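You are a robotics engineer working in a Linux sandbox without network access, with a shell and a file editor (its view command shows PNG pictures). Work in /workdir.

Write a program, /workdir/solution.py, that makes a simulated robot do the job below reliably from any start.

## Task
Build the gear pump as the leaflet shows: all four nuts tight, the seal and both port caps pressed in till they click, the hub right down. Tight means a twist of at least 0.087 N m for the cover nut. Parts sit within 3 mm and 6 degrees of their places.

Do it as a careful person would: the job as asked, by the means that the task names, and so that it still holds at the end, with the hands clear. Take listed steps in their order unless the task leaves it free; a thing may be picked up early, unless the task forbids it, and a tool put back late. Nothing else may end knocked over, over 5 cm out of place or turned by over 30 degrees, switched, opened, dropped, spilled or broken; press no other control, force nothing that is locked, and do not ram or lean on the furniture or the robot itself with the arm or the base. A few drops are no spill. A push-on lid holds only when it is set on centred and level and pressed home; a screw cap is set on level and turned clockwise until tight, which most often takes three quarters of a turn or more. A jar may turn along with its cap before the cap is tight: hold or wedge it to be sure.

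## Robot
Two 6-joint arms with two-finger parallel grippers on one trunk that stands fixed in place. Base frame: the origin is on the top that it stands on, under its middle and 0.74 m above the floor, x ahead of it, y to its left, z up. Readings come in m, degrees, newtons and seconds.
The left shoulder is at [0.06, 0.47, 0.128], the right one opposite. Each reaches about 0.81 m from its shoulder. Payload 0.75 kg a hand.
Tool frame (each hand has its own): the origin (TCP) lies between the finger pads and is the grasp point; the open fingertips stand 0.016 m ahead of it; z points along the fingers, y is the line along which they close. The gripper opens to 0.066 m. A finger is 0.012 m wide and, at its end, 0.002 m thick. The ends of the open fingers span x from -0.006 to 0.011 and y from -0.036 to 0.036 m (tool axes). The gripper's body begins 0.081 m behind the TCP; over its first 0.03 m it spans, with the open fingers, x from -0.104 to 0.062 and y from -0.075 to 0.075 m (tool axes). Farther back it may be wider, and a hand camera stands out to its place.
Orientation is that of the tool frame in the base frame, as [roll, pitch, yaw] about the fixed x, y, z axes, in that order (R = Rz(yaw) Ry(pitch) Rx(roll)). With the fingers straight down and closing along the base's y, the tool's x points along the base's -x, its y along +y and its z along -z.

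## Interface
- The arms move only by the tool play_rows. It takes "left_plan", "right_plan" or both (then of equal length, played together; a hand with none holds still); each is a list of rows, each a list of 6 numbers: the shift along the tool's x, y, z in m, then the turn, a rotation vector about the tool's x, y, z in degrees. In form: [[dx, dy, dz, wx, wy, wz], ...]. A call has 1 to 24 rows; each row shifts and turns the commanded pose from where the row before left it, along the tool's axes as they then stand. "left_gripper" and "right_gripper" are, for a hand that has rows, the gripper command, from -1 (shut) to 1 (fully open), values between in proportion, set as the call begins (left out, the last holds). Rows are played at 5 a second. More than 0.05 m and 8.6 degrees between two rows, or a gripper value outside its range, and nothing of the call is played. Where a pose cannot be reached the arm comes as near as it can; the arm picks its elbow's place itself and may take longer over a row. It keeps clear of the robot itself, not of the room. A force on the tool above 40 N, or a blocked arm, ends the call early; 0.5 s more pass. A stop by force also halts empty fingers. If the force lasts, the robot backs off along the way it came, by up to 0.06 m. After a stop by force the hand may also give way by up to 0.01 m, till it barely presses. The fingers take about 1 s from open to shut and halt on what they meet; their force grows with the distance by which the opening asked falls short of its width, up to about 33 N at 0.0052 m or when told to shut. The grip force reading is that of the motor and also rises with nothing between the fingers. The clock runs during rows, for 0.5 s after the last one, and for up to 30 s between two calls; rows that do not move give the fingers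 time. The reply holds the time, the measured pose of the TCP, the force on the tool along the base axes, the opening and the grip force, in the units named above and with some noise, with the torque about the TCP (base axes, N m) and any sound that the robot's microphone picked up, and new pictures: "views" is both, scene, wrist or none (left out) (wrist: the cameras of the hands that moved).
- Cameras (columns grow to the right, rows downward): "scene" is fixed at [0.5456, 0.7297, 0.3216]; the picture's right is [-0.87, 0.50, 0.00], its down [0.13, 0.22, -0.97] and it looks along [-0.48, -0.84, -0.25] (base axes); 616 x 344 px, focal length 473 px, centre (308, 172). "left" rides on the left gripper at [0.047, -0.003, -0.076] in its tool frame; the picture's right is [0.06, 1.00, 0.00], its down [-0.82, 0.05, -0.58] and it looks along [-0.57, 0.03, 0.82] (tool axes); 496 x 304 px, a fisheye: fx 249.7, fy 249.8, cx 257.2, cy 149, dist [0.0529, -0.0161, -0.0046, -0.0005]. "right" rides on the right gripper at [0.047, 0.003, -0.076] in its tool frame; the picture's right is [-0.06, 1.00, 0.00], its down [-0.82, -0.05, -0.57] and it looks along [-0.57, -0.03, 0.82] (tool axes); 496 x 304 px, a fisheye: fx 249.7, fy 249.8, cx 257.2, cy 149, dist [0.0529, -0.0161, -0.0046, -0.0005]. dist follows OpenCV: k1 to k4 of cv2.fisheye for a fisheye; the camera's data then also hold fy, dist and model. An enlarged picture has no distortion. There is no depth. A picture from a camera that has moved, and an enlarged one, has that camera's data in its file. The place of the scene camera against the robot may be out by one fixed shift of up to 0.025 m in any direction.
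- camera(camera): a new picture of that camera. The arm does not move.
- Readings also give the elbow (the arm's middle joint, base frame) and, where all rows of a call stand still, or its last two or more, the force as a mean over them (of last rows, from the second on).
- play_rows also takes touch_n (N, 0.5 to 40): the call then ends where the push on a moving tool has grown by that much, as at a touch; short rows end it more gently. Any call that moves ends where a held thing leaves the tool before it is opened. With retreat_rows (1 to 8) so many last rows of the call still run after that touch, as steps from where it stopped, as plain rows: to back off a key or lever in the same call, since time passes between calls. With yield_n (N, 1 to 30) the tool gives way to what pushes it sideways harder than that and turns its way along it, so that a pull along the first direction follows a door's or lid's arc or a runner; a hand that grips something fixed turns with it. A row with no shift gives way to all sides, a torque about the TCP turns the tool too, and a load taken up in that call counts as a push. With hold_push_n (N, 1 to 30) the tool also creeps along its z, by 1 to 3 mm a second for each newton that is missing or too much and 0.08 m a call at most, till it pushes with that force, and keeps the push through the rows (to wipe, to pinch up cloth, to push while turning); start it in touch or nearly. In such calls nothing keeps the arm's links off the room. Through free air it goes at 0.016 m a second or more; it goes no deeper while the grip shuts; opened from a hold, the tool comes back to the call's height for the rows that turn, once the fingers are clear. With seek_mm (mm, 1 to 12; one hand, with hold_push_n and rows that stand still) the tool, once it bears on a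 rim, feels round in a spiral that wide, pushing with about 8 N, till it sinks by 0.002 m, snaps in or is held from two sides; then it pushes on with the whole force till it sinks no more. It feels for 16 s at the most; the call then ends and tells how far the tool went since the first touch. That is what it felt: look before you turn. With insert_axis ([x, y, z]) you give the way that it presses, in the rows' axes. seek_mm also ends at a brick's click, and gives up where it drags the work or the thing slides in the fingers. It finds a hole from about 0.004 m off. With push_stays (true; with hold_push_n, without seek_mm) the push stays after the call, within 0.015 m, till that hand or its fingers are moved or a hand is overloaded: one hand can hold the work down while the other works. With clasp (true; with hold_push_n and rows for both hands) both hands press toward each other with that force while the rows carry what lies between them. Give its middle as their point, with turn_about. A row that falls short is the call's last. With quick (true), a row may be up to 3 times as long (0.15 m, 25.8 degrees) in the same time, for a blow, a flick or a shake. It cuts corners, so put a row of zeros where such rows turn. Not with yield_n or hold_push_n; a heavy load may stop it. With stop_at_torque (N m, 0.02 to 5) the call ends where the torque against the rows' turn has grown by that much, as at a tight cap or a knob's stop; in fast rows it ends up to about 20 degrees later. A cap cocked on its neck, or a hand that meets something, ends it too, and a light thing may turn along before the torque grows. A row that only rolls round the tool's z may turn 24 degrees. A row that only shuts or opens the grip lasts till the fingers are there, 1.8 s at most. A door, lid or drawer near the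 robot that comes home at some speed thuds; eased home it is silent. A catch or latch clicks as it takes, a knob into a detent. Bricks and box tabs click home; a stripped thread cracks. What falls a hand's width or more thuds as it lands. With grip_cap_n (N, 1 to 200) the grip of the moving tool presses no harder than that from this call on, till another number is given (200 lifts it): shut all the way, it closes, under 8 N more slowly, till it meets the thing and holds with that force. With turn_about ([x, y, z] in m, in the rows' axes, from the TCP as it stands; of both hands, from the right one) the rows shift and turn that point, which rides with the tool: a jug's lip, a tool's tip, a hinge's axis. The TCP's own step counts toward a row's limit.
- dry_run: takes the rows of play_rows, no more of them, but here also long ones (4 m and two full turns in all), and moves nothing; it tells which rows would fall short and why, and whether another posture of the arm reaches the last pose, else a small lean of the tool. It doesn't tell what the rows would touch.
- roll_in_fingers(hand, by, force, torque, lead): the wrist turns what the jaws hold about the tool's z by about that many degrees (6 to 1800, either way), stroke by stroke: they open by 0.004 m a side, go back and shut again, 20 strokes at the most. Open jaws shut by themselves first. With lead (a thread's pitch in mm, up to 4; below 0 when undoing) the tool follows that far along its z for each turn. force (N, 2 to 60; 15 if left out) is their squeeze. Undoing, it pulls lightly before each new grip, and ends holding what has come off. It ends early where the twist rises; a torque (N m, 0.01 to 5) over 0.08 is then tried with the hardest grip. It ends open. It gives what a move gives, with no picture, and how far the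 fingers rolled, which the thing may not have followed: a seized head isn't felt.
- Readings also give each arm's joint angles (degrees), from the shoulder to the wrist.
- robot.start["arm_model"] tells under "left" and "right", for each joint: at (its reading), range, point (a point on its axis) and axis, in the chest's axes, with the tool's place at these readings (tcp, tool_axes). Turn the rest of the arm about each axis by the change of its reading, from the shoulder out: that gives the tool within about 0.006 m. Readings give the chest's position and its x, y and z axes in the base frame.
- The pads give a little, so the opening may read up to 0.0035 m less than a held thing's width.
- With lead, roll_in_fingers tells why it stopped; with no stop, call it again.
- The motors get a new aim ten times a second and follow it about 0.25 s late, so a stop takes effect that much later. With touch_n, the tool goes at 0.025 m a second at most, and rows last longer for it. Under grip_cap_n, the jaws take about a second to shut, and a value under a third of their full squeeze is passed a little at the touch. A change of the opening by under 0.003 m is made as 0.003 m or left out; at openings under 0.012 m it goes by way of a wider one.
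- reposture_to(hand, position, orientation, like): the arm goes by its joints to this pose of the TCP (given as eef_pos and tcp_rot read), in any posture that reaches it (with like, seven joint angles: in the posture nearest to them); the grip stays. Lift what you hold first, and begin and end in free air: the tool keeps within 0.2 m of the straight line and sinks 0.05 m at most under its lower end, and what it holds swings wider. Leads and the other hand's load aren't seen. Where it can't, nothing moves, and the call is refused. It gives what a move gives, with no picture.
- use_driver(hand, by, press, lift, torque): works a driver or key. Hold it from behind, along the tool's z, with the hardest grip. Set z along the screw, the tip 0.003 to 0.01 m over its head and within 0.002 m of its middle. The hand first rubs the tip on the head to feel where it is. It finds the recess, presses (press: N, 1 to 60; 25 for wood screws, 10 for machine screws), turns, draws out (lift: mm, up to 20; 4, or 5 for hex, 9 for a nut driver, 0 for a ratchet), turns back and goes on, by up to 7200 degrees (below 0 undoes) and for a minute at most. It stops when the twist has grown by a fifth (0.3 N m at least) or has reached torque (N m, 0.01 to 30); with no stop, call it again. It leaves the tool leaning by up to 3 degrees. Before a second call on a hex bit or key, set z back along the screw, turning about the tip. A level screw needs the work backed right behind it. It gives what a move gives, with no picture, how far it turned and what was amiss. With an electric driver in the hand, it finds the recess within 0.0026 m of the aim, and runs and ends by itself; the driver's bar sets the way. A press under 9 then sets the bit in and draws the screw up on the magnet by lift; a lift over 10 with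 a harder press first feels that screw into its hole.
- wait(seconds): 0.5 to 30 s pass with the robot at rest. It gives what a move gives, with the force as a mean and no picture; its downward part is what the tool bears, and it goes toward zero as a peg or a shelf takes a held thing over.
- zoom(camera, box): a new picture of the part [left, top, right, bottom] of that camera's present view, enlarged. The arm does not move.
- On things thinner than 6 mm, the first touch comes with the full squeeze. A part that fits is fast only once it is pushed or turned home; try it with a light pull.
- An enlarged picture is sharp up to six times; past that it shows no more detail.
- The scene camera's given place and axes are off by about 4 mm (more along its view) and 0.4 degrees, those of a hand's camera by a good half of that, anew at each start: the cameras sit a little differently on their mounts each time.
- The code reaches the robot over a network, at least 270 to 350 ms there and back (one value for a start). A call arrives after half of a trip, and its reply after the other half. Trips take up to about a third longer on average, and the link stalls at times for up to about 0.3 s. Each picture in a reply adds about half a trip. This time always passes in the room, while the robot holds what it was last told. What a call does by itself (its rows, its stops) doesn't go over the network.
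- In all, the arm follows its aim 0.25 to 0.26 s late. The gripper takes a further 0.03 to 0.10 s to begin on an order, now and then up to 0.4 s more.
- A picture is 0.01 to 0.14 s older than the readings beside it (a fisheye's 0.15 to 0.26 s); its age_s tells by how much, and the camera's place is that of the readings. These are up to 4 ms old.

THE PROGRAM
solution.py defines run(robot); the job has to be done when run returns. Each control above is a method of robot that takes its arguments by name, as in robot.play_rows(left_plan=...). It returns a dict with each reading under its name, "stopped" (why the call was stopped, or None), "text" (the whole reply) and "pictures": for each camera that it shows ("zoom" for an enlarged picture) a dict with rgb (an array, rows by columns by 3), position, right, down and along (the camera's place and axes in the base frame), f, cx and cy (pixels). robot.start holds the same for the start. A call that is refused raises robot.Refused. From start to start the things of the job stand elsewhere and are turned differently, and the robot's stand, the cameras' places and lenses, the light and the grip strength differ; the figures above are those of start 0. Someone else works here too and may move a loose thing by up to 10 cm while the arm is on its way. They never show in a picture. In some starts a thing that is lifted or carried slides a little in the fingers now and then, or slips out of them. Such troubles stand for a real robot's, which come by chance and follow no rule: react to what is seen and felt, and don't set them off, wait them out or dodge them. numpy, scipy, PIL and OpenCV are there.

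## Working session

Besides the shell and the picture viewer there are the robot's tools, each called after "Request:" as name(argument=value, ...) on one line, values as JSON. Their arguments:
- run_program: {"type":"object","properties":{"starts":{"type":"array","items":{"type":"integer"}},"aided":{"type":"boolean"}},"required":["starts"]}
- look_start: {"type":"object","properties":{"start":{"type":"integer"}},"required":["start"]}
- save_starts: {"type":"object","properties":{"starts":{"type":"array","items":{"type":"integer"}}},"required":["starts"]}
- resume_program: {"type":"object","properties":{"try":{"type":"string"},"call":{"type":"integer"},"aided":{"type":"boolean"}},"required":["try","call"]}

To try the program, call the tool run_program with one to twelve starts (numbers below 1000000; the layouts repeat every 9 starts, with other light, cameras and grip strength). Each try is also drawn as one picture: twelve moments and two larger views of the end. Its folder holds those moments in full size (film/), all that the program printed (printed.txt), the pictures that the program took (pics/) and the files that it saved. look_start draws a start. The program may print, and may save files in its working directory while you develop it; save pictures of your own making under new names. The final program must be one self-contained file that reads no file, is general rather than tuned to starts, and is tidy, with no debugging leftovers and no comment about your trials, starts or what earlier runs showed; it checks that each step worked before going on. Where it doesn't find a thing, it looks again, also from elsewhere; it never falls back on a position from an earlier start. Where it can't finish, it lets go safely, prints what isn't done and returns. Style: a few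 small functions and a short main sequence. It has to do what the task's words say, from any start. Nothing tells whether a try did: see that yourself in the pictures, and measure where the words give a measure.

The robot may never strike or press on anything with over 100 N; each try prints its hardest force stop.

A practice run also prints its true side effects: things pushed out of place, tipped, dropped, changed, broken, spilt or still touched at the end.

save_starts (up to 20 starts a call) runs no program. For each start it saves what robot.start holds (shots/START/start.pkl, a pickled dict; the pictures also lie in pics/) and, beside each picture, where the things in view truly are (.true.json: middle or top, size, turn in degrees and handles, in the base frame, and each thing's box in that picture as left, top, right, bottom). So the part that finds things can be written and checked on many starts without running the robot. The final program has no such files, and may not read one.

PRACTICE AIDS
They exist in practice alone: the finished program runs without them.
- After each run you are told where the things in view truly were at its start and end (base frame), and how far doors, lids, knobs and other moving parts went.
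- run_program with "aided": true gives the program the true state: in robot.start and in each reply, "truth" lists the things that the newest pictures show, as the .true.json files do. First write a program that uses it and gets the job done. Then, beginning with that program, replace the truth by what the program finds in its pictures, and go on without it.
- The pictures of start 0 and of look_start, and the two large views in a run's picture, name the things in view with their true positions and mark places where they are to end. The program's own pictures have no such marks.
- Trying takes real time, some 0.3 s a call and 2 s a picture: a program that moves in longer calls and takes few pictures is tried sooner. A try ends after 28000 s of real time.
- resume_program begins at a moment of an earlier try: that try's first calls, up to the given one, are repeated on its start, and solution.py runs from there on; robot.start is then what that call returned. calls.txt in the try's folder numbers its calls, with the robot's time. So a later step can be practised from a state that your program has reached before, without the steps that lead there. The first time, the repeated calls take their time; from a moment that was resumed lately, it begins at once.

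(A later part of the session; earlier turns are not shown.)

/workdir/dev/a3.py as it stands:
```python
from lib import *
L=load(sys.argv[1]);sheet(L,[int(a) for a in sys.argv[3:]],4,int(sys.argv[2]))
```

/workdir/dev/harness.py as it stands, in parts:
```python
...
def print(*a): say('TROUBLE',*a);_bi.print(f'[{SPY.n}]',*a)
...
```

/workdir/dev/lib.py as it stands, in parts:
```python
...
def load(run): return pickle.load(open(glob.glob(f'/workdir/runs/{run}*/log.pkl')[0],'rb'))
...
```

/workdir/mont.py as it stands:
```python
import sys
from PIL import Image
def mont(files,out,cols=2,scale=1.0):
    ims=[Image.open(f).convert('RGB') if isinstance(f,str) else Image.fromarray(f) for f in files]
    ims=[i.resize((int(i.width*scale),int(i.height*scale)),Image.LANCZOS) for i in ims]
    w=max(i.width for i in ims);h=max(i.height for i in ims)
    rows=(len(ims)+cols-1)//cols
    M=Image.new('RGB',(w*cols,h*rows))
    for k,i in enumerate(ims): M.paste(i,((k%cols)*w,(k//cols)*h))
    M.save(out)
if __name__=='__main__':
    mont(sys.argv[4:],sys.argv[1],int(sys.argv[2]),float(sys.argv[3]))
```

Request:
run_program(starts=[0,1,2,3,4,5,6,7,8], aided=true)

```text
start 0: the program ran to its end; ended at 806 s after 380 calls; force stops 0; side effects: none; picture: runs/031_start0/film.png
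truly, at the start (base frame, m): drive gear middle [0.069, -0.275, 0.045], turned 90.0 degrees; idler gear middle [0.069, -0.21, 0.027], turned 90.0 degrees; dowel pin middle [0.02, -0.242, 0.028], turned 90.0 degrees; wear plate middle [0.17, -0.299, 0.018], turned 90.0 degrees; dowel pin middle [0.02, -0.178, 0.028], turned 90.0 degrees; wear plate middle [0.175, -0.166, 0.018], turned 93.0 degrees; thick washer middle [0.123, 0.171, 0.018], turned 90.0 degrees; thick washer middle [0.123, 0.217, 0.018], turned 90.0 degrees; thick washer middle [0.123, 0.263, 0.018], turned 90.0 degrees; thick washer middle [0.123, 0.309, 0.018], turned 90.0 degrees; gear case middle [0.265, -0.132, 0.01], turned 88.0 degrees; front cover middle [0.063, 0.146, 0.01], turned 99.0 degrees; coupling hub middle [0.055, 0.271, 0.011], turned 113.0 degrees; cover nut middle [0.158, 0.177, 0.013], turned 84.0 degrees; cover nut middle [0.18, 0.223, 0.013], turned 81.0 degrees; cover nut middle [0.155, 0.273, 0.013], turned 91.0 degrees
truly, at the end (base frame, m): drive gear middle [0.115, 0.001, 0.062], turned 60.0 degrees; idler gear middle [0.115, 0.028, 0.044], turned 164.0 degrees; wear plate middle [0.17, -0.301, 0.018], turned 90.0 degrees; dowel pin middle [0.135, 0.015, 0.04], turned 90.0 degrees; wear plate middle [0.179, -0.164, 0.018], turned 88.0 degrees; thick washer middle [0.123, 0.171, 0.018], turned 90.0 degrees; thick washer middle [0.123, 0.217, 0.018], turned 90.0 degrees; thick washer middle [0.123, 0.263, 0.018], turned 90.0 degrees; thick washer middle [0.123, 0.309, 0.018], turned 90.0 degrees; gear case middle [0.265, -0.132, 0.01], turned 88.0 degrees; front cover middle [0.063, 0.146, 0.01], turned 99.0 degrees; coupling hub middle [0.055, 0.271, 0.011],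 turned 113.0 degrees; cover nut middle [0.158, 0.177, 0.013], turned 84.0 degrees; cover nut middle [0.18, 0.223, 0.013], turned 81.0 degrees; cover nut middle [0.155, 0.273, 0.013], turned 91.0 degrees; cover nut middle [0.153, 0.312, 0.013], turned 87.0 degrees
[42] the right arm had to stop: the dowel slipped out; trying again
[224] the right arm had to stop: the drive gear slipped out; trying again
[275] the right arm had to stop: the idler gear slipped out; trying again
calls 380 clock 806.4 real 664

start 1: the program ran to its end; ended at 4004 s after 1534 calls; force stops 0; side effects: none; picture: runs/031_start1/film.png
truly, at the start (base frame, m): drive gear middle [0.069, -0.275, 0.045], turned 90.0 degrees; idler gear middle [0.069, -0.21, 0.027], turned 90.0 degrees; dowel pin middle [0.02, -0.242, 0.028], turned 90.0 degrees; wear plate middle [0.174, -0.298, 0.018], turned 89.0 degrees; dowel pin middle [0.02, -0.178, 0.028], turned 90.0 degrees; wear plate middle [0.169, -0.169, 0.018], turned 88.0 degrees; thick washer middle [0.123, 0.171, 0.018], turned 90.0 degrees; thick washer middle [0.123, 0.217, 0.018], turned 90.0 degrees; thick washer middle [0.123, 0.263, 0.018], turned 90.0 degrees; thick washer middle [0.123, 0.309, 0.018], turned 90.0 degrees; gear case middle [0.29, -0.146, 0.01], turned 102.0 degrees; front cover middle [-0.026, 0.144, 0.01], turned 88.0 degrees; coupling hub middle [0.079, 0.271, 0.011], turned 116.0 degrees; cover nut middle [0.139, 0.173, 0.013], turned 98.0 degrees; cover nut middle [0.167, 0.217, 0.021], turned 90.0 degrees; cover nut middle [0.158, 0.243, 0.013], turned 88.0 degrees
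truly, at the end (base frame, m): drive gear middle [0.098, -0.074, 0.013], turned 82.0 degrees; idler gear middle [0.115, 0.002, 0.044], turned 91.0 degrees; dowel pin middle [0.175, -0.048, 0.004], turned 110.0 degrees; wear plate middle [0.174, -0.298, 0.018], turned 89.0 degrees; dowel pin middle [0.02, -0.178, 0.028], turned 90.0 degrees; wear plate middle [0.169, -0.169, 0.018], turned 88.0 degrees; thick washer middle [0.123, 0.171, 0.018], turned 90.0 degrees; thick washer middle [0.123, 0.217, 0.018], turned 90.0 degrees; thick washer middle [0.123, 0.263, 0.018], turned 90.0 degrees; thick washer middle [0.123, 0.309, 0.018], turned 90.0 degrees; gear case middle [0.29, -0.146, 0.01], turned 102.0 degrees; front cover middle [-0.026, 0.144, 0.01], turned 88.0 degrees; coupling hub middle [0.079, 0.271, 0.011], turned 116.0 degrees; cover nut middle [0.139, 0.173, 0.013], turned 98.0 degrees; cover nut middle [0.167, 0.217, 0.021], turned 90.0 degrees; cover nut middle [0.158, 0.243, 0.013], turned 88.0 degrees
[41] the right arm had to stop: the dowel slipped out; trying again
[270] no dowel could be found and taken; trying again
[488] no dowel could be found and taken; trying again
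[719] no dowel could be found and taken; trying again
[883] the right arm had to stop: the dowel slipped out; trying again
[889] FAILED the dowel could not be fitted
[908] the right arm had to stop: the drive gear slipped out; trying again
[1196] no drive gear could be found and taken; trying again
[1530] the right arm had to stop: stopped in row 5 (right hand): the held thing left the tool; the commanded pose is now the measured one; trying again
[1533] FAILED the right arm had to stop: out of reach
calls 1534 clock 4003.5 real 3678

start 2: the program ran to its end; ended at 3555 s after 1629 calls; force stops 5, the hardest at 42 N; side effects: none; picture: runs/031_start2/film.png
truly, at the start (base frame, m): drive gear middle [0.069, -0.275, 0.045], turned 90.0 degrees; idler gear middle [0.069, -0.21, 0.027], turned 90.0 degrees; dowel pin middle [0.02, -0.242, 0.028], turned 90.0 degrees; wear plate middle [0.17, -0.299, 0.018], turned 90.0 degrees; wear plate middle [0.164, -0.168, 0.018], turned 85.0 degrees; thick washer middle [0.123, 0.171, 0.018], turned 90.0 degrees; thick washer middle [0.123, 0.217, 0.018], turned 90.0 degrees; thick washer middle [0.123, 0.263, 0.018], turned 90.0 degrees; thick washer middle [0.123, 0.309, 0.018], turned 90.0 degrees; gear case middle [0.267, -0.21, 0.01], turned 97.0 degrees; front cover middle [-0.014, 0.212, 0.01], turned 118.0 degrees; coupling hub middle [0.074, 0.294, 0.011], turned 80.0 degrees; cover nut middle [0.177, 0.192, 0.013], turned 92.0 degrees; cover nut middle [0.157, 0.235, 0.013], turned 83.0 degrees; cover nut middle [0.171, 0.281, 0.013], turned 104.0 degrees; cover nut middle [0.182, 0.308, 0.013], turned 89.0 degrees
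truly, at the end (base frame, m): drive gear middle [0.042, -0.061, 0.015], turned 86.0 degrees; idler gear middle [0.115, 0.002, 0.044], turned 57.0 degrees; dowel pin middle [0.177, -0.076, 0.004], turned 109.0 degrees; wear plate middle [0.17, -0.299, 0.018], turned 90.0 degrees; dowel pin middle [0.02, -0.178, 0.028], turned 90.0 degrees; wear plate middle [0.164, -0.168, 0.018], turned 85.0 degrees; thick washer middle [0.123, 0.171, 0.018], turned 90.0 degrees; thick washer middle [0.123, 0.217, 0.018], turned 90.0 degrees; thick washer middle [0.123, 0.263, 0.018], turned 90.0 degrees; thick washer middle [0.123, 0.309, 0.018], turned 90.0 degrees; gear case middle [0.267, -0.21, 0.01], turned 97.0 degrees; front cover middle [-0.014, 0.212, 0.01], turned 118.0 degrees; coupling hub middle [0.074, 0.294, 0.011], turned 80.0 degrees; cover nut middle [0.177, 0.192, 0.013], turned 92.0 degrees; cover nut middle [0.157, 0.235, 0.013], turned 83.0 degrees; cover nut middle [0.171, 0.281, 0.013], turned 104.0 degrees
[43] the right arm had to stop: the dowel slipped out; trying again
[202] no dowel could be found and taken; trying again
[363] no dowel could be found and taken; trying again
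[518] no dowel could be found and taken; trying again
[667] no dowel could be found and taken; trying again
[672] FAILED the dowel could not be fitted
[689] the right arm had to stop: the drive gear slipped out; trying again
[1019] the right arm had to stop: stopped in row 13 (right hand): the force on the tool passed its limit at 40 N (the readings are from after the stop); the commanded pose is now the measured one; trying again
[1181] the right arm had to stop: stopped in row 14 (right hand): the force on the tool passed its limit at 40 N (the readings are from after the stop); the commanded pose is now the measured one; trying again
[1337] the right arm had to stop: stopped in row 13 (right hand): the force on the tool passed its limit at 42 N (the readings are from after the stop); the commanded pose is now the measured one; trying again
[1482] the right arm had to stop: stopped in row 13 (right hand): the force on the tool passed its limit at 40 N (the readings are from after the stop); the commanded pose is now the measured one; trying again
[1622] the right arm had to stop: stopped in row 13 (right hand): the force on the tool passed its limit at 40 N (the readings are from after the stop); the commanded pose is now the measured one; trying again
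[1627] FAILED the idler gear could not be fitted
calls 1629 clock 3554.9 real 2981

start 3: the program ran to its end; ended at 2877 s after 1356 calls; force stops 2, the hardest at 43 N; side effects: none; picture: runs/031_start3/film.png
truly, at the start (base frame, m): drive gear middle [0.069, -0.275, 0.045], turned 90.0 degrees; idler gear middle [0.069, -0.21, 0.027], turned 90.0 degrees; dowel pin middle [0.02, -0.242, 0.028], turned 90.0 degrees; wear plate middle [0.17, -0.299, 0.018], turned 90.0 degrees; dowel pin middle [0.02, -0.178, 0.028], turned 90.0 degrees; wear plate middle [0.157, -0.184, 0.017], turned 89.0 degrees; thick washer middle [0.123, 0.171, 0.018], turned 90.0 degrees; thick washer middle [0.123, 0.217, 0.018], turned 90.0 degrees; thick washer middle [0.123, 0.263, 0.018], turned 90.0 degrees; thick washer middle [0.123, 0.309, 0.018], turned 90.0 degrees; gear case middle [0.248, -0.118, 0.01], turned 99.0 degrees; front cover middle [-0.039, 0.118, 0.01], turned 65.0 degrees; coupling hub middle [0.081, 0.215, 0.011], turned 98.0 degrees; cover nut middle [0.157, 0.167, 0.013], turned 80.0 degrees; cover nut middle [0.166, 0.232, 0.013], turned -20.0 degrees; cover nut middle [0.171, 0.247, 0.013], turned -34.0 degrees
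truly, at the end (base frame, m): drive gear middle [0.115, 0.002, 0.062], turned -89.0 degrees; idler gear middle [0.115, 0.029, 0.044], turned 105.0 degrees; dowel pin middle [0.172, -0.051, 0.004], turned 111.0 degrees; wear plate middle [0.17, -0.299, 0.018], turned 90.0 degrees; dowel pin middle [0.02, -0.178, 0.028], turned 90.0 degrees; wear plate middle [0.158, -0.184, 0.017], turned 90.0 degrees; thick washer middle [0.123, 0.171, 0.018], turned 90.0 degrees; thick washer middle [0.123, 0.217, 0.018], turned 90.0 degrees; thick washer middle [0.123, 0.263, 0.018], turned 90.0 degrees; thick washer middle [0.123, 0.309, 0.018], turned 90.0 degrees; gear case middle [0.242, -0.084, 0.01], turned 91.0 degrees; front cover middle [-0.039, 0.118, 0.01], turned 65.0 degrees; coupling hub middle [0.081, 0.215, 0.011], turned 98.0 degrees; cover nut middle [0.157, 0.167, 0.013], turned 80.0 degrees; cover nut middle [0.166, 0.232, 0.013], turned -20.0 degrees; cover nut middle [0.171, 0.247, 0.013], turned -34.0 degrees
[42] the right arm had to stop: the dowel slipped out; trying again
[157] the right arm had to stop: stopped in row 12 (right hand): the force on the tool passed its limit at 43 N (the readings are from after the stop); the commanded pose is now the measured one; trying again
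[318] no dowel could be found and taken; trying again
[486] the right arm had to stop: stopped in row 12 (right hand): the force on the tool passed its limit at 43 N (the readings are from after the stop); the commanded pose is now the measured one; trying again
[669] no dowel could be found and taken; trying again
[674] FAILED the dowel could not be fitted
[692] the right arm had to stop: the drive gear slipped out; trying again
[831] the right arm had to stop: the idler gear slipped out; trying again
[856] the right arm had to stop: the idler gear slipped out; trying again
[1097] no idler gear could be found and taken; trying again
[1228] no idler gear could be found and taken; trying again
calls 1356 clock 2876.9 real 2337

start 4: the program ran to its end; ended at 518 s after 229 calls; force stops 0; side effects: none; picture: runs/031_start4/film.png
truly, at the start (base frame, m): idler gear middle [0.069, -0.21, 0.027], turned 90.0 degrees; dowel pin middle [0.02, -0.242, 0.028], turned 90.0 degrees; wear plate middle [0.169, -0.305, 0.018], turned 87.0 degrees; dowel pin middle [0.02, -0.178, 0.028], turned 90.0 degrees; wear plate middle [0.17, -0.171, 0.018], turned 90.0 degrees; thick washer middle [0.123, 0.171, 0.018], turned 90.0 degrees; thick washer middle [0.123, 0.217, 0.018], turned 90.0 degrees; thick washer middle [0.123, 0.263, 0.018], turned 90.0 degrees; thick washer middle [0.123, 0.309, 0.018], turned 90.0 degrees; gear case middle [0.269, -0.094, 0.01], turned 111.0 degrees; front cover middle [0.002, 0.153, 0.01], turned 67.0 degrees; coupling hub middle [0.033, 0.282, 0.011], turned 89.0 degrees; cover nut middle [0.167, 0.171, 0.021], turned 90.0 degrees; cover nut middle [0.181, 0.23, 0.013], turned 84.0 degrees; cover nut middle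 [0.175, 0.277, 0.013], turned 70.0 degrees; cover nut middle [0.167, 0.309, 0.021], turned 90.0 degrees
truly, at the end (base frame, m): drive gear middle [0.115, 0.002, 0.062], turned 60.0 degrees; idler gear middle [0.115, 0.028, 0.044], turned 104.0 degrees; dowel pin middle [-0.078, -0.128, 0.004], turned 136.0 degrees; wear plate middle [0.169, -0.305, 0.018], turned 87.0 degrees; dowel pin middle [0.135, 0.015, 0.04], turned 88.0 degrees; wear plate middle [0.17, -0.171, 0.018], turned 90.0 degrees; thick washer middle [0.123, 0.171, 0.018], turned 90.0 degrees; thick washer middle [0.123, 0.217, 0.018], turned 90.0 degrees; thick washer middle [0.123, 0.263, 0.018], turned 90.0 degrees; thick washer middle [0.123, 0.309, 0.018], turned 90.0 degrees; gear case middle [0.269, -0.094, 0.01], turned 111.0 degrees; front cover middle [0.002, 0.153, 0.01], turned 67.0 degrees; coupling hub middle [0.033, 0.282, 0.011], turned 89.0 degrees; cover nut middle [0.167, 0.171, 0.021], turned 90.0 degrees; cover nut middle [0.181, 0.23, 0.013], turned 84.0 degrees; cover nut middle [0.175, 0.277, 0.013], turned 70.0 degrees
[42] the right arm had to stop: the dowel slipped out; trying again
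[142] the right arm had to stop: the drive gear slipped out; trying again
[194] the right arm had to stop: the idler gear slipped out; trying again
calls 229 clock 518.2 real 436

start 5: the program ran to its end; ended at 4309 s after 2104 calls; force stops 3, the hardest at 42 N; side effects: none; picture: runs/031_start5/film.png
truly, at the start (base frame, m): drive gear middle [0.069, -0.275, 0.045], turned 90.0 degrees; idler gear middle [0.069, -0.21, 0.027], turned 90.0 degrees; dowel pin middle [0.02, -0.242, 0.028], turned 90.0 degrees; wear plate middle [0.17, -0.299, 0.018], turned 90.0 degrees; dowel pin middle [0.02, -0.178, 0.028], turned 90.0 degrees; wear plate middle [0.179, -0.17, 0.018], turned 92.0 degrees; thick washer middle [0.123, 0.171, 0.018], turned 90.0 degrees; thick washer middle [0.123, 0.217, 0.018], turned 90.0 degrees; thick washer middle [0.123, 0.263, 0.018], turned 90.0 degrees; thick washer middle [0.123, 0.309, 0.018], turned 90.0 degrees; gear case middle [0.274, -0.197, 0.01], turned 96.0 degrees; front cover middle [0.012, 0.148, 0.01], turned 69.0 degrees; coupling hub middle [0.001, 0.334, 0.011], turned 100.0 degrees; cover nut middle [0.158, 0.178, 0.013], turned 104.0 degrees; cover nut middle [0.172, 0.23, 0.013], turned 78.0 degrees; cover nut middle [0.158, 0.259, 0.013], turned 84.0 degrees
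truly, at the end (base frame, m): drive gear middle [0.109, 0.001, 0.065], turned 0.0 degrees; idler gear middle [0.182, -0.076, 0.015], turned 110.0 degrees; dowel pin middle [0.21, -0.04, 0.004], turned 87.0 degrees; wear plate middle [0.17, -0.299, 0.018], turned 90.0 degrees; dowel pin middle [0.02, -0.178, 0.028], turned 90.0 degrees; wear plate middle [0.179, -0.17, 0.018], turned 92.0 degrees; thick washer middle [0.123, 0.171, 0.018], turned 90.0 degrees; thick washer middle [0.123, 0.217, 0.018], turned 90.0 degrees; thick washer middle [0.123, 0.263, 0.018], turned 90.0 degrees; thick washer middle [0.123, 0.309, 0.018], turned 90.0 degrees; gear case middle [0.262, -0.253, 0.01], turned 100.0 degrees; front cover middle [0.012, 0.148, 0.01], turned 69.0 degrees; coupling hub middle [0.001, 0.334, 0.011], turned 100.0 degrees; cover nut middle [0.158, 0.178, 0.013], turned 104.0 degrees; cover nut middle [0.172, 0.23, 0.013], turned 78.0 degrees; cover nut middle [0.158, 0.259, 0.013], turned 84.0 degrees
[43] the right arm had to stop: the dowel slipped out; trying again
[348] the right arm had to stop: out of reach; trying again
[727] the right arm had to stop: stopped in row 9 (right hand): the force on the tool passed its limit at 42 N (the readings are from after the stop); the commanded pose is now the measured one; trying again
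[855] the right arm had to stop: stopped in row 9 (right hand): the force on the tool passed its limit at 41 N (the readings are from after the stop); the commanded pose is now the measured one; trying again
[965] the right arm had to stop: stopped in row 10 (right hand): the force on the tool passed its limit at 42 N (the readings are from after the stop); the commanded pose is now the measured one; trying again
[970] FAILED the dowel could not be fitted
[987] the right arm had to stop: the drive gear slipped out; trying again
[1260] no drive gear could be found and taken; trying again
[1394] the right arm had to stop: the idler gear slipped out; trying again
[1619] no idler gear could be found and taken; trying again
[1780] no idler gear could be found and taken; trying again
[1938] no idler gear could be found and taken; trying again
[2097] no idler gear could be found and taken; trying again
[2102] FAILED the idler gear could not be fitted
calls 2104 clock 4308.8 real 3767

start 6: the program ran to its end; ended at 1562 s after 775 calls; force stops 0; side effects: none; picture: runs/031_start6/film.png
truly, at the start (base frame, m): drive gear middle [0.069, -0.275, 0.045], turned 90.0 degrees; idler gear middle [0.069, -0.21, 0.027], turned 90.0 degrees; dowel pin middle [0.02, -0.242, 0.028], turned 90.0 degrees; wear plate middle [0.176, -0.303, 0.018], turned 96.0 degrees; dowel pin middle [0.02, -0.178, 0.028], turned 90.0 degrees; wear plate middle [0.17, -0.171, 0.018], turned 90.0 degrees; thick washer middle [0.123, 0.171, 0.018], turned 90.0 degrees; thick washer middle [0.123, 0.217, 0.018], turned 90.0 degrees; thick washer middle [0.123, 0.263, 0.018], turned 90.0 degrees; thick washer middle [0.123, 0.309, 0.018], turned 90.0 degrees; gear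 case middle [0.297, -0.101, 0.01], turned 95.0 degrees; front cover middle [0.057, 0.164, 0.01], turned 92.0 degrees; cover nut middle [0.167, 0.171, 0.021], turned 90.0 degrees; cover nut middle [0.16, 0.231, 0.013], turned 98.0 degrees; cover nut middle [0.181, 0.283, 0.013], turned 95.0 degrees; cover nut middle [0.153, 0.295, 0.013], turned 90.0 degrees
truly, at the end (base frame, m): drive gear middle [0.115, 0.002, 0.062], turned 61.0 degrees; idler gear middle [0.115, 0.028, 0.044], turned -45.0 degrees; dowel pin middle [0.11, -0.208, 0.013], turned 86.0 degrees; wear plate middle [0.175, -0.308, 0.018], turned 95.0 degrees; dowel pin middle [0.135, 0.015, 0.04], turned 90.0 degrees; wear plate middle [0.177, -0.169, 0.018], turned 102.0 degrees; thick washer middle [0.123, 0.171, 0.018], turned 90.0 degrees; thick washer middle [0.123, 0.217, 0.018], turned 90.0 degrees; thick washer middle [0.123, 0.263, 0.018], turned 90.0 degrees; thick washer middle [0.123, 0.309, 0.018], turned 90.0 degrees; gear case middle [0.3, -0.091, 0.01], turned 96.0 degrees; front cover middle [0.057, 0.164, 0.01], turned 92.0 degrees; coupling hub middle [-0.006, 0.323, 0.011], turned 129.0 degrees; cover nut middle [0.167, 0.171, 0.021], turned 90.0 degrees; cover nut middle [0.16, 0.231, 0.013], turned 98.0 degrees; cover nut middle [0.181, 0.283, 0.013], turned 95.0 degrees
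[43] the right arm had to stop: the dowel slipped out; trying again
[574] the right arm had to stop: the drive gear slipped out; trying again
[663] the right arm had to stop: the idler gear slipped out; trying again
calls 775 clock 1561.3 real 1197

start 7: the program ran to its end; ended at 3393 s after 1470 calls; force stops 4, the hardest at 44 N; side effects: none; picture: runs/031_start7/film.png
truly, at the start (base frame, m): drive gear middle [0.069, -0.275, 0.045], turned 90.0 degrees; idler gear middle [0.069, -0.21, 0.027], turned 90.0 degrees; dowel pin middle [0.02, -0.242, 0.028], turned 90.0 degrees; wear plate middle [0.162, -0.295, 0.018], turned 92.0 degrees; dowel pin middle [0.02, -0.178, 0.028], turned 90.0 degrees; wear plate middle [0.17, -0.171, 0.018], turned 90.0 degrees; thick washer middle [0.123, 0.171, 0.018], turned 90.0 degrees; thick washer middle [0.123, 0.217, 0.018], turned 90.0 degrees; thick washer middle [0.123, 0.263, 0.018], turned 90.0 degrees; thick washer middle [0.123, 0.309, 0.018], turned 90.0 degrees; gear case middle [0.257, -0.138, 0.01], turned 75.0 degrees; front cover middle [-0.006, 0.215, 0.01], turned 106.0 degrees; coupling hub middle [0.074, 0.269, 0.011], turned 90.0 degrees; cover nut middle [0.175, 0.184, 0.013], turned 105.0 degrees; cover nut middle [0.154, 0.213, 0.013], turned 88.0 degrees; cover nut middle [0.178, 0.241, 0.013], turned 91.0 degrees
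truly, at the end (base frame, m): drive gear middle [0.154, -0.084, 0.015], turned 100.0 degrees; idler gear middle [0.115, 0.002, 0.044], turned 90.0 degrees; dowel pin middle [0.214, -0.149, 0.024], turned 108.0 degrees; wear plate middle [0.149, -0.307, 0.014], turned 73.0 degrees; dowel pin middle [0.02, -0.178, 0.028], turned 90.0 degrees; wear plate middle [0.17, -0.171, 0.018], turned 90.0 degrees; thick washer middle [0.123, 0.171, 0.018], turned 90.0 degrees; thick washer middle [0.123, 0.217, 0.018], turned 90.0 degrees; thick washer middle [0.123, 0.263, 0.018], turned 90.0 degrees; thick washer middle [0.123, 0.309, 0.018], turned 90.0 degrees; gear case middle [0.258, -0.13, 0.01], turned 75.0 degrees; front cover middle [-0.006, 0.215, 0.01], turned 106.0 degrees; coupling hub middle [0.074, 0.269, 0.011], turned 90.0 degrees; cover nut middle [0.175, 0.184, 0.013], turned 105.0 degrees; cover nut middle [0.154, 0.213, 0.013], turned 88.0 degrees; cover nut middle [0.178, 0.241, 0.013], turned 91.0 degrees
[43] the right arm had to stop: the dowel slipped out; trying again
[75] the right arm had to stop: stopped in row 11 (right hand): the force on the tool passed its limit at 42 N (the readings are from after the stop); the commanded pose is now the measured one; trying again
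[124] the right arm had to stop: stopped in row 10 (right hand): the force on the tool passed its limit at 44 N (the readings are from after the stop); the commanded pose is now the measured one; trying again
[174] the right arm had to stop: stopped in row 11 (right hand): the force on the tool passed its limit at 42 N (the readings are from after the stop); the commanded pose is now the measured one; trying again
[284] the right arm had to stop: stopped in row 10 (right hand): the force on the tool passed its limit at 44 N (the readings are from after the stop); the commanded pose is now the measured one; trying again
[290] FAILED the dowel could not be fitted
[309] the right arm had to stop: the drive gear slipped out; trying again
[374] the right arm had to stop: the idler gear slipped out; trying again
[392] the right arm had to stop: stopped in row 1 (right hand): the held thing left the tool; the commanded pose is now the measured one; trying again
[663] no idler gear could be found and taken; trying again
[1211] no idler gear could be found and taken; trying again
[1463] no idler gear could be found and taken; trying again
[1468] FAILED the idler gear could not be fitted
calls 1470 clock 3393.0 real 3024

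start 8: the program ran to its end; ended at 4070 s after 1594 calls; force stops 0; side effects: none; picture: runs/031_start8/film.png
truly, at the start (base frame, m): drive gear middle [0.069, -0.275, 0.045], turned 90.0 degrees; idler gear middle [0.069, -0.21, 0.027], turned 90.0 degrees; dowel pin middle [0.02, -0.242, 0.028], turned 90.0 degrees; wear plate middle [0.17, -0.299, 0.018], turned 90.0 degrees; dowel pin middle [0.02, -0.178, 0.028], turned 90.0 degrees; wear plate middle [0.167, -0.169, 0.018], turned 92.0 degrees; thick washer middle [0.123, 0.171, 0.018], turned 90.0 degrees; thick washer middle [0.123, 0.217, 0.018], turned 90.0 degrees; thick washer middle [0.123, 0.263, 0.018], turned 90.0 degrees; thick washer middle [0.123, 0.309, 0.018], turned 90.0 degrees; gear case middle [0.26, -0.227, 0.01], turned 63.0 degrees; front cover middle [0.014, 0.181, 0.01], turned 92.0 degrees; coupling hub middle [0.066, 0.318, 0.011], turned 60.0 degrees; cover nut middle [0.167, 0.171, 0.021], turned 90.0 degrees; cover nut middle [0.169, 0.233, 0.013], turned 88.0 degrees; cover nut middle [0.172, 0.277, 0.013], turned 92.0 degrees
truly, at the end (base frame, m): drive gear middle [0.264, -0.066, 0.014], turned -112.0 degrees; idler gear middle [0.114, 0.002, 0.044], turned 89.0 degrees; dowel pin middle [0.201, -0.109, 0.004], turned 94.0 degrees; wear plate middle [0.17, -0.299, 0.018], turned 90.0 degrees; dowel pin middle [0.02, -0.178, 0.028], turned 90.0 degrees; wear plate middle [0.167, -0.169, 0.018], turned 92.0 degrees; thick washer middle [0.123, 0.171, 0.018], turned 90.0 degrees; thick washer middle [0.123, 0.217, 0.018], turned 90.0 degrees; thick washer middle [0.123, 0.263, 0.018], turned 90.0 degrees; thick washer middle [0.123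, 0.309, 0.018], turned 90.0 degrees; gear case middle [0.26, -0.227, 0.01], turned 63.0 degrees; front cover middle [0.014, 0.181, 0.01], turned 92.0 degrees; coupling hub middle [0.066, 0.318, 0.011], turned 60.0 degrees; cover nut middle [0.167, 0.171, 0.021], turned 90.0 degrees; cover nut middle [0.169, 0.233, 0.013], turned 88.0 degrees; cover nut middle [0.172, 0.277, 0.013], turned 92.0 degrees
[41] the right arm had to stop: the dowel slipped out; trying again
[235] no dowel could be found and taken; trying again
[427] no dowel could be found and taken; trying again
[614] no dowel could be found and taken; trying again
[642] the right arm had to stop: the dowel slipped out; trying again
[648] FAILED the dowel could not be fitted
[667] the right arm had to stop: the drive gear slipped out; trying again
[1033] no idler gear could be found and taken; trying again
[1337] no idler gear could be found and taken; trying again
[1429] no idler gear could be found and taken; trying again
[1511] no idler gear could be found and taken; trying again
[1587] no idler gear could be found and taken; trying again
[1592] FAILED the idler gear could not be fitted
calls 1594 clock 4070.1 real 3708
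```

```bash
cd /workdir; for s in 0 1 2 8; do echo "== $s"; grep -E "^(STAND|STEP|TROUBLE)|PICK|^TRUE" runs/031_start$s/trace.txt | grep -v "0.069, -0.2\|0.02, -0.178" | cut -c1-70 | head -24 | tr '\n' ';' | sed 's/  PICK//g; s/TRUE//g; s/ \+/ /g'; echo; done
```

```text
== 0
STEP 0 dowel t 64.3; dowel True;TROUBLE the right arm had to stop: the dowel slipped out; trying again; dowel False; dowel False; dowel False; dowel False; dowel False; dowel False; dowel False; dowel False; dowel False; dowel False; dowel False; dowel False; dowel False; dowel False; dowel False; dowel False; dowel False; dowel False; dowel False; dowel False; dowel False;
== 1
STEP 0 dowel t 63.7; dowel True;TROUBLE the right arm had to stop: the dowel slipped out; trying again; dowel False; dowel False; dowel False; dowel False; dowel False; dowel False; dowel False; dowel True;STAND dowel [ 19.5 0. 19.3 179.6 0. 12.6]; dowel False; dowel pin [0.181, -0.076, 0.004] 90; dowel False; dowel False; dowel True;STAND dowel [ 18.7 0. 20.8 0. 171.8 -0. ]; dowel False; dowel pin [0.18, -0.075, 0.004] 90; dowel False; dowel False; dowel True;STAND dowel [ 18.7 0. 20.7 0. 171.9 -0. ];
== 2
STEP 0 dowel t 67.0; dowel True;TROUBLE the right arm had to stop: the dowel slipped out; trying again; dowel False; dowel False; dowel False; dowel False; dowel True;STAND dowel [ 19.5 0. 19.6 0. 172.2 -0. ]; dowel False; dowel pin [0.179, -0.078, 0.004] 90; dowel False; dowel False; dowel False; dowel False; dowel True;STAND dowel [ 19.4 0. 20.6 0. 172. -0. ]; dowel False; dowel pin [0.18, -0.076, 0.004] 90; dowel False; dowel False; dowel True;STAND dowel [ 19.5 0. 20.4 0. 172.2 -0. ]; dowel False;
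== 8
STEP 0 dowel t 64.2; dowel True;TROUBLE the right arm had to stop: the dowel slipped out; trying again; dowel False; dowel False; dowel False; dowel True;STAND dowel [ 19.2 0. 19.2 179.5 0. 13. ]; dowel False; dowel pin [0.181, -0.075, 0.004] 90; dowel False; dowel False; dowel True;STAND dowel [ 19.1 0. 20.9 0. 172. -0. ]; dowel False; dowel pin [0.18, -0.077, 0.004] 90; dowel False; dowel False; dowel True;STAND dowel [ 20.4 0. 21. 0. 172. -0. ]; dowel False; dowel pin [0.181, -0.076, 0.004] 90; dowel False; dowel False;
```

```bash
cd /workdir; awk '/^STAND/{c++} c==1' runs/031_start2/trace.txt | cut -c1-150 | head -48
```

```text
STAND dowel [ 19.5   0.   19.6   0.  172.2  -0. ]
  85 t200.0 r mv [188.2 -63.7  30.5] err [-1.5 -0.5  0.3] [-0.2  0.  -0.2] F [1.4, 1.1, 3.4] w 6.7 
  86 t204.8 r mv [188.2 -63.7   5.5] err [-1.6 -1.   0.9] [-0.2 -0.  -0.3] F [0.3, 0.8, 4.6] w 6.7 
  87 grip 28.0 -> w 27.7 f 0.1 [186.  -64.6   5.5]
  88 t211.5 r mv [188.2 -63.7 115. ] err [-4.2 -0.8 -1.9] [-0.2  0.1  0.1] F [-0.5, 0.1, -3.6] w 27.7 
  89 reach False 7 [151. -77.  -1.] q [ 91.  17. 118. -44.  42. -82.]
  90 reach False 3 [151. -77.  -1.] q [ 91.  17. 118. -44.  42. -82.]
  GRIP dowel None clear None cpu 0.04
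  PICK dowel False
TRUE drive gear [0.069, -0.275, 0.045] 0
TRUE idler gear [0.069, -0.21, 0.027] 0
TRUE dowel pin [0.179, -0.078, 0.004] 90
  92 t217.1 r mv [ 153.9 -126.2  220. ] err [-2.9 -4.1 -5.6] [-0.7  0.4  0.1] F [0.8, -0.6, -4.1] w 65.7 
  93 look f877
    search@93 DOWEL [ 170.8 -130.8   -1.2    0. ] d [ 0.1  0.7 -0.  -0.  -0.   0. ] sup 0.48
    search@93 DOWEL [ 170.4 -131.7    4.     0. ] d [ 0.1  0.7 -0.  -0.  -0.   0. ] sup 0.45
    search@93 DOWEL [ 169.4 -135.1   16.     0. ] d [ 0.  -0.4 -0.  -0.   0.   0. ] sup 0.43
    search@93 DOWEL [ 170.4 -131.5    2.8    0. ] d [ 0.1  0.7 -0.  -0.  -0.   0. ] sup 0.44
    search@93 DOWEL [ 169.4 -135.1   16.     0. ] d [ 0.1 -0.4 -0.  -0.   0.   0. ] sup 0.43
    search@93 DOWEL [ 137.9 -128.4   -1.2    0. ] d [-0.2  1.  -0.  -0.   0.   0. ] sup 0.46
    search@93 DOWEL [ 138.2 -129.4    4.     0. ] d [-0.2  1.  -0.  -0.  -0.   0. ] sup 0.44
    search@93 DOWEL [ 138.6 -133.    16.     0. ] d [-0.3 -0.3 -0.   0.  -0.   0. ] sup 0.44
    search@93 DOWEL [ 138.1 -129.2    2.8    0. ] d [-0.   0.9 -0.  -0.  -0.   0. ] sup 0.45
    search@93 DOWEL [ 138.6 -133.    16.     0. ] d [-0.2 -0.3 -0.   0.  -0.   0. ] sup 0.44
    search@93 DOWEL [ 169.6 -134.8   14.8    0. ] d [ 0.3 -0.2 -0.   0.   0.   0. ] sup 0.44
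    search@93 DOWEL [ 170.4 -131.7    4.     0. ] d [ 0.3  0.9 -0.  -0.  -0.   0. ] sup 0.45
    search@93 DOWEL [ 170.7 -131.    -0.     0. ] d [ 0.2  0.9 -0.  -0.  -0.   0. ] sup 0.46
    search@93 DOWEL [229.3 -46.6  14.8   0. ] d [ 0.5  0.6 -0.  -0.   0.   0. ] sup 0.39
    search@93 DOWEL [232.5 -40.9   4.7   0. ] d [ 0.4  0.7 -0.  -0.   0.   0. ] sup 0.38
    search@93 DOWEL [233.7 -38.7   0.7   0. ] d [ 0.3  0.8 -0.  -0.   0.   0. ] sup 0.37
    search@93 DOWEL [ 138.6 -132.7   14.8    0. ] d [-0.3 -0.2 -0.   0.  -0.   0. ] sup 0.44
    search@93 DOWEL [ 138.2 -129.4    4.     0. ] d [-0.1  1.  -0.  -0.  -0.   0. ] sup 0.44
    search@93 DOWEL [ 138.  -128.6    0.     0. ] d [-0.1  1.  -0.  -0.   0.   0. ] sup 0.46
    search@93 DOWEL [233.  -39.8   2.8   0. ] d [ 0.3  1.  -0.  -0.   0.   0. ] sup 0.37
    search@93 DOWEL [228.6 -47.6  16.7   0. ] d [ 0.4  0.8 -0.  -0.   0.   0. ] sup 0.4
  SPOT DOWEL [154. -76.] [[171.0, -131.0, -1.0], [138.0, -128.0, -1.0], [170.0, -135.0, 15.0], [139.0, -133.0, 15.0]] cpu 0.74
  94 reach True 7 [ 171. -128.   31.] q [ 72.  10. 114.  -3.  55. -20.]
  GRIP dowel (270, 0) clear 9.0 cpu 0.05
  95 t222.2 r mv [ 170.8 -127.8   71.8] err [-1.8  0.1  0.9] [-0.1  0.2  0.1] F [0.5, 0.7, 1.7] w 65.7 
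  96 look f740
    search@96 DOWEL [ 172.4 -136.2   -1.1   -0. ] d [ 1.6 -5.4  0.1  0.  -0.  -0. ] sup 0.35
    search@96 DOWEL [ 172.2 -138.1    4.     0. ] d [ 1.5 -5.2  0.  -0.  -0.  -0. ] sup 0.35
    search@96 DOWEL [ 171.6 -142.6   16.     0. ] d [ 1.2 -4.8 -0.1 -0.   0.   0. ] sup 0.24
  PICK dowel False
  97 reach True 7 [ 138. -125.   31.] q [ 77.   9. 115.  -3.  54. -15.]
  GRIP dowel (270, 0) clear 9.0 cpu 0.06
  98 t226.8 r mv [ 137.9 -125.4   71.8] err [-1.5 -0.3 -0.8] [-0.   0.1 -0.3] F [1.0, 0.6, 2.6] w 65.7 
  99 look f736
```

```bash
cd /workdir/dev; cat > t62.py <<'E'
from lib import *
import collections,re
L=load('031_start2')
for e in L['log']:
    if e['n'] in (89,90): print(e['r']['text'][:700])
E
python3 t62.py; cd ..; for s in 0 1 2 3 4 5 6 7 8; do grep -A3 "^STAND" runs/031_start$s/trace.txt >/dev/null; awk '/^STAND/{c=1;n=$2} c&&/GRIP/{print n,$0;c=0}' runs/031_start$s/trace.txt | awk '{print $1,($0~/None/?"None":"ok")}' | sort | uniq -c | tr '\n' ';'; echo; done
```

```text
right hand would fall short: row 2, 3, 4, 5, 6, 7 (row 2: joint 6 at its end (1 is at the shoulder); short by 0.018 m and 67.0 degrees; another posture of the arm reaches the last pose)
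right hand would fall short: row 2, 3, 4, 5, 6, 7 (row 2: joint 6 at its end (1 is at the shoulder); short by 0.018 m and 67.0 degrees; another posture of the arm reaches the last pose)
      1 idler None;      1 idler ok;
     19 dowel ok;      2 drive ok;      1 idler ok;
     20 dowel None;
     12 dowel None;      2 dowel ok;      1 drive ok;     11 idler None;      1 idler ok;

      4 drive None;      3 drive ok;     18 idler None;      2 idler ok;
      1 drive ok;      1 idler ok;
      1 idler None;
     16 dowel ok;      9 idler ok;
```

```bash
cd /workdir; awk '/^STAND/{c++} c==1' runs/031_start1/trace.txt | cut -c1-130 | head -14;  awk '/^STAND/{c++} c==1' runs/031_start8/trace.txt | cut -c1-130 | head -14; cd dev; python3 a3.py 031_start1 260 $(awk '/^STAND/{c++;k=0} c>=1&&c<=3&&/ look /{k++; if(k<=2)print $1}' ../runs/031_start1/trace.txt)
```

```text
STAND dowel [ 19.5   0.   19.3 179.6   0.   12.6]
  104 t222.2 r mv [173.6 -85.1  24.6] err [-1.6 -0.3  0.3] [0.2 0.1 0.2] F [0.7, 0.7, 2.4] w 6.7 
  105 t226.8 r mv [173.6 -85.1  -0.4] err [-1.2 -0.   1.8] [ 0.1 -0.1  0.1] F [-0.2, -3.2, 8.6] w 6.7 
  106 grip 28.0 -> w 27.8 f 0.0 [172.4 -84.9   1.5]
  107 t234.6 r mv [173.6 -85.1 113.7] err [-3.6  0.8 -1.6] [-0.1  0.1  0.3] F [-0.5, 0.3, -3.2] w 27.8 
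  108 reach True 7 [174. -85.  -1.] q [ 87.  15. 120. -39.  42. -84.]
  GRIP dowel (0, -28) clear 9.0 cpu 0.02
  109 t238.6 r mv [173.6 -85.1  30.3] err [-1.7  0.6 -0.9] [ 0.1  0.2 -0. ] F [0.8, 1.1, 1.9] w 65.7 
  110 look f612
  111 reach True 7 [174. -83.  -1.] q [ 87.  15. 120. -39.  42. -84.]
  GRIP dowel (0, -28) clear 2.54 cpu 0.01
  112 t241.3 r mv [173.5 -83.1  22.3] err [-2.9  0.9 -1. ] [0.2 0.6 0.3] F [-0.8, 0.9, 2.1] w 15.4 
  113 t244.4 r ARR [173.5 -83.1   8.3] err [-0.8  0.  -0.7] [ 0.1  0.2 -0.2] F [2.0, 0.0, 2.2] w 15.4 
  114 look f665
STAND dowel [ 19.2   0.   19.2 179.5   0.   13. ]
  92 t205.7 r mv [169.7 -78.8  24.4] err [-1.3 -1.6 -1.4] [-0.1  0.2 -0.4] F [0.9, 1.2, 2.4] w 6.6 
  93 t210.4 r mv [169.7 -78.8  -0.6] err [-1.   1.2  2.1] [ 0.3 -0.  -0.5] F [-0.7, -1.3, 9.7] w 6.6 
  94 grip 28.0 -> w 27.0 f 0.0 [167.4 -75.2   1.5]
  95 t217.3 r mv [169.7 -78.8 113.5] err [-3.5  0.3 -3. ] [-0.   0.1  0.4] F [-1.1, -0.1, -2.2] w 27.7 
  96 reach True 7 [169. -79.  -1.] q [ 88.  17. 118. -43.  44. -83.]
  GRIP dowel (0, -28) clear 9.0 cpu 0.01
  97 t221.4 r mv [169.4 -78.9  30.3] err [-1.7  0.2 -0.6] [ 0.3  0.2 -0.4] F [0.5, 0.1, 3.1] w 65.6 
  98 look f611
  99 reach True 7 [169. -76.  -1.] q [ 88.  17. 118. -42.  45. -84.]
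  GRIP dowel (0, -28) clear 0.62 cpu 0.01
  100 t223.9 r mv [169.3 -76.   22.3] err [-3.5 -0.  -1.8] [0.  0.7 0.2] F [-0.8, -5.3, 0.6] w 15.3 
  101 t227.0 r ARR [169.3 -76.    8.3] err [-0.3 -0.3 -1.3] [-0.1 -0.1 -0.4] F [0.0, 0.7, 2.1] w 15.3 
  102 look f660
```

View /tmp/a.png

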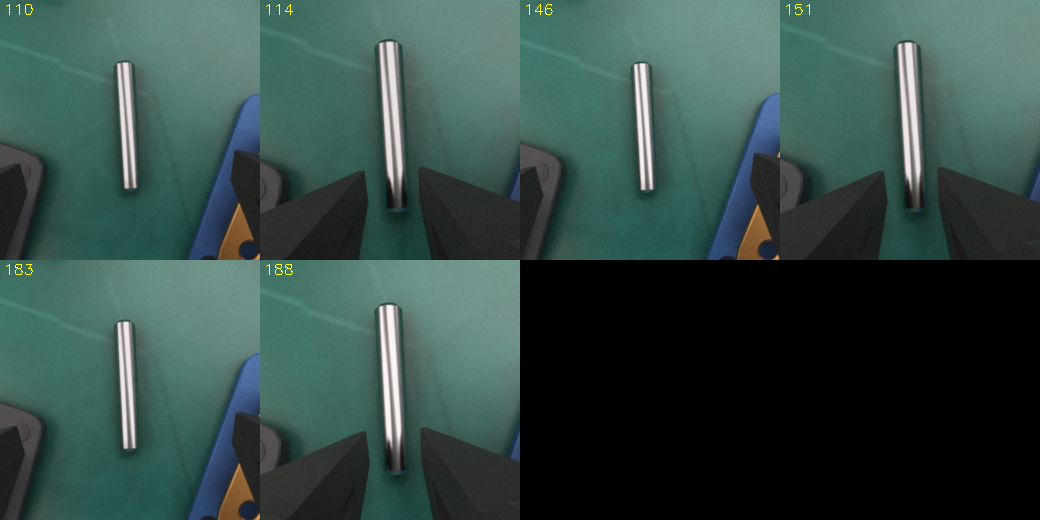

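```bash
cd /workdir; awk '/^STAND/{c++} c==1' runs/031_start1/trace.txt | cut -c1-130 | sed -n 15,24p;  awk '/^STAND/{c++} c==1' runs/031_start8/trace.txt | cut -c1-130 | sed -n 15,22p; echo; for s in 0 1 3 5 6 7 8; do echo "== $s"; awk '/^STAND/{c=1;printf "%s ",$2} c&&/PICK/{printf "%s ",$NF; p=$NF} c&&/^TRUE/&&p=="True"&&$0!~/0.069, -0.2|0.02, -0.178|0.135, 0.01|0.115, 0.0/{printf "%s %s %s %s %s| ",$2,$4,$5,$6,$7} c&&/ look f8/{c=0;p=""}' runs/031_start$s/trace.txt | sed 's/dowel False //g; s/idler False //g' | cut -c1-600; echo; done
```

```text
  115 t247.3 r mv [173.5 -83.2  -1.2] err [-1.2  1.   3.2] [ 0.2 -0.  -0.1] F [-2.5, -1.7, 11.6] w 15.9 
  116 t249.0 r mv [173.5 -83.2  -1.2] err [-1.1  0.9  3.2] [ 0.3  0.1 -0.4] F [0.4, -2.0, 14.0] w 15.9 {'push': 3}
  117 t251.2 r mv [173.5 -83.2  10.3] err [-2.1  1.2 -1.5] [0.1 0.3 0.3] F [0.6, 0.4, -3.6] w 15.4 
  PICK dowel False
TRUE drive gear [0.069, -0.275, 0.045] 0
TRUE idler gear [0.069, -0.21, 0.027] 0
TRUE dowel pin [0.181, -0.076, 0.004] 90
TRUE dowel pin [0.02, -0.178, 0.028] 0
  120 t259.0 r mv [ 176.1 -134.2  220. ] err [ 0.5  0.8 -1.5] [-0.2 -0.2  0.3] F [-0.9, -0.3, -2.6] w 66.0 
  121 look f874
  103 t229.9 r mv [169.3 -76.   -1.2] err [-0.2  0.1  2.9] [ 0.2 -0.  -0.4] F [-2.1, -2.9, 13.3] w 15.1 
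  104 t231.6 r mv [169.3 -76.   -1.2] err [-0.2  0.1  2.9] [ 0.2  0.  -0.6] F [-0.1, -2.0, 14.6] w 15.1 {'push': 3}
  105 t233.8 r mv [169.3 -76.   10.3] err [-1.  -0.7 -1.5] [0.1 0.1 0. ] F [-0.4, 0.3, -3.5] w 15.3 
  PICK dowel False
TRUE drive gear [0.069, -0.275, 0.045] 0
TRUE idler gear [0.069, -0.21, 0.027] 0
TRUE dowel pin [0.181, -0.075, 0.004] 90
TRUE dowel pin [0.02, -0.178, 0.028] 0

== 0
idler True idler [0.169, -0.083, 0.023] 0| dowel [-0.041, -0.203, 0.004] 90| 

== 1
dowel True False True drive False False False False False False False True drive False False False False False False False False False False False False False False False False idler True drive [0.1, -0.084, 0.013] 102| dowel [0.175, -0.048, 0.004] 90| 

== 3
True False False False False False False False True drive True drive [0.176, -0.083, 0.041] 0| dowel [0.177, -0.062, 0.004] 90| True idler True idler [0.168, -0.086, 0.023] 0| dowel [0.172, -0.051, 0.004] 90| 

== 5
drive False False True drive False False True drive False False True drive True drive [0.238, -0.097, 0.015] 90| dowel [0.206, -0.046, 0.004] 90| False True drive False True drive True drive [0.239, -0.081, 0.015] 90| dowel [0.206, -0.046, 0.004] 90| False True drive True drive [0.171, -0.078, 0.041] 0| dowel [0.206, -0.046, 0.004] 90| True 

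== 6
drive True drive [0.172, -0.084, 0.041] 0| dowel [0.11, -0.208, 0.013] 64| True idler True idler [0.171, -0.082, 0.023] 180| dowel [0.11, -0.208, 0.013] 64| 

== 7

== 8
dowel True False False False False False False False False False False False False idler True drive [0.174, -0.076, 0.041] 0| dowel [0.194, -0.098, 0.004] 90| 
```

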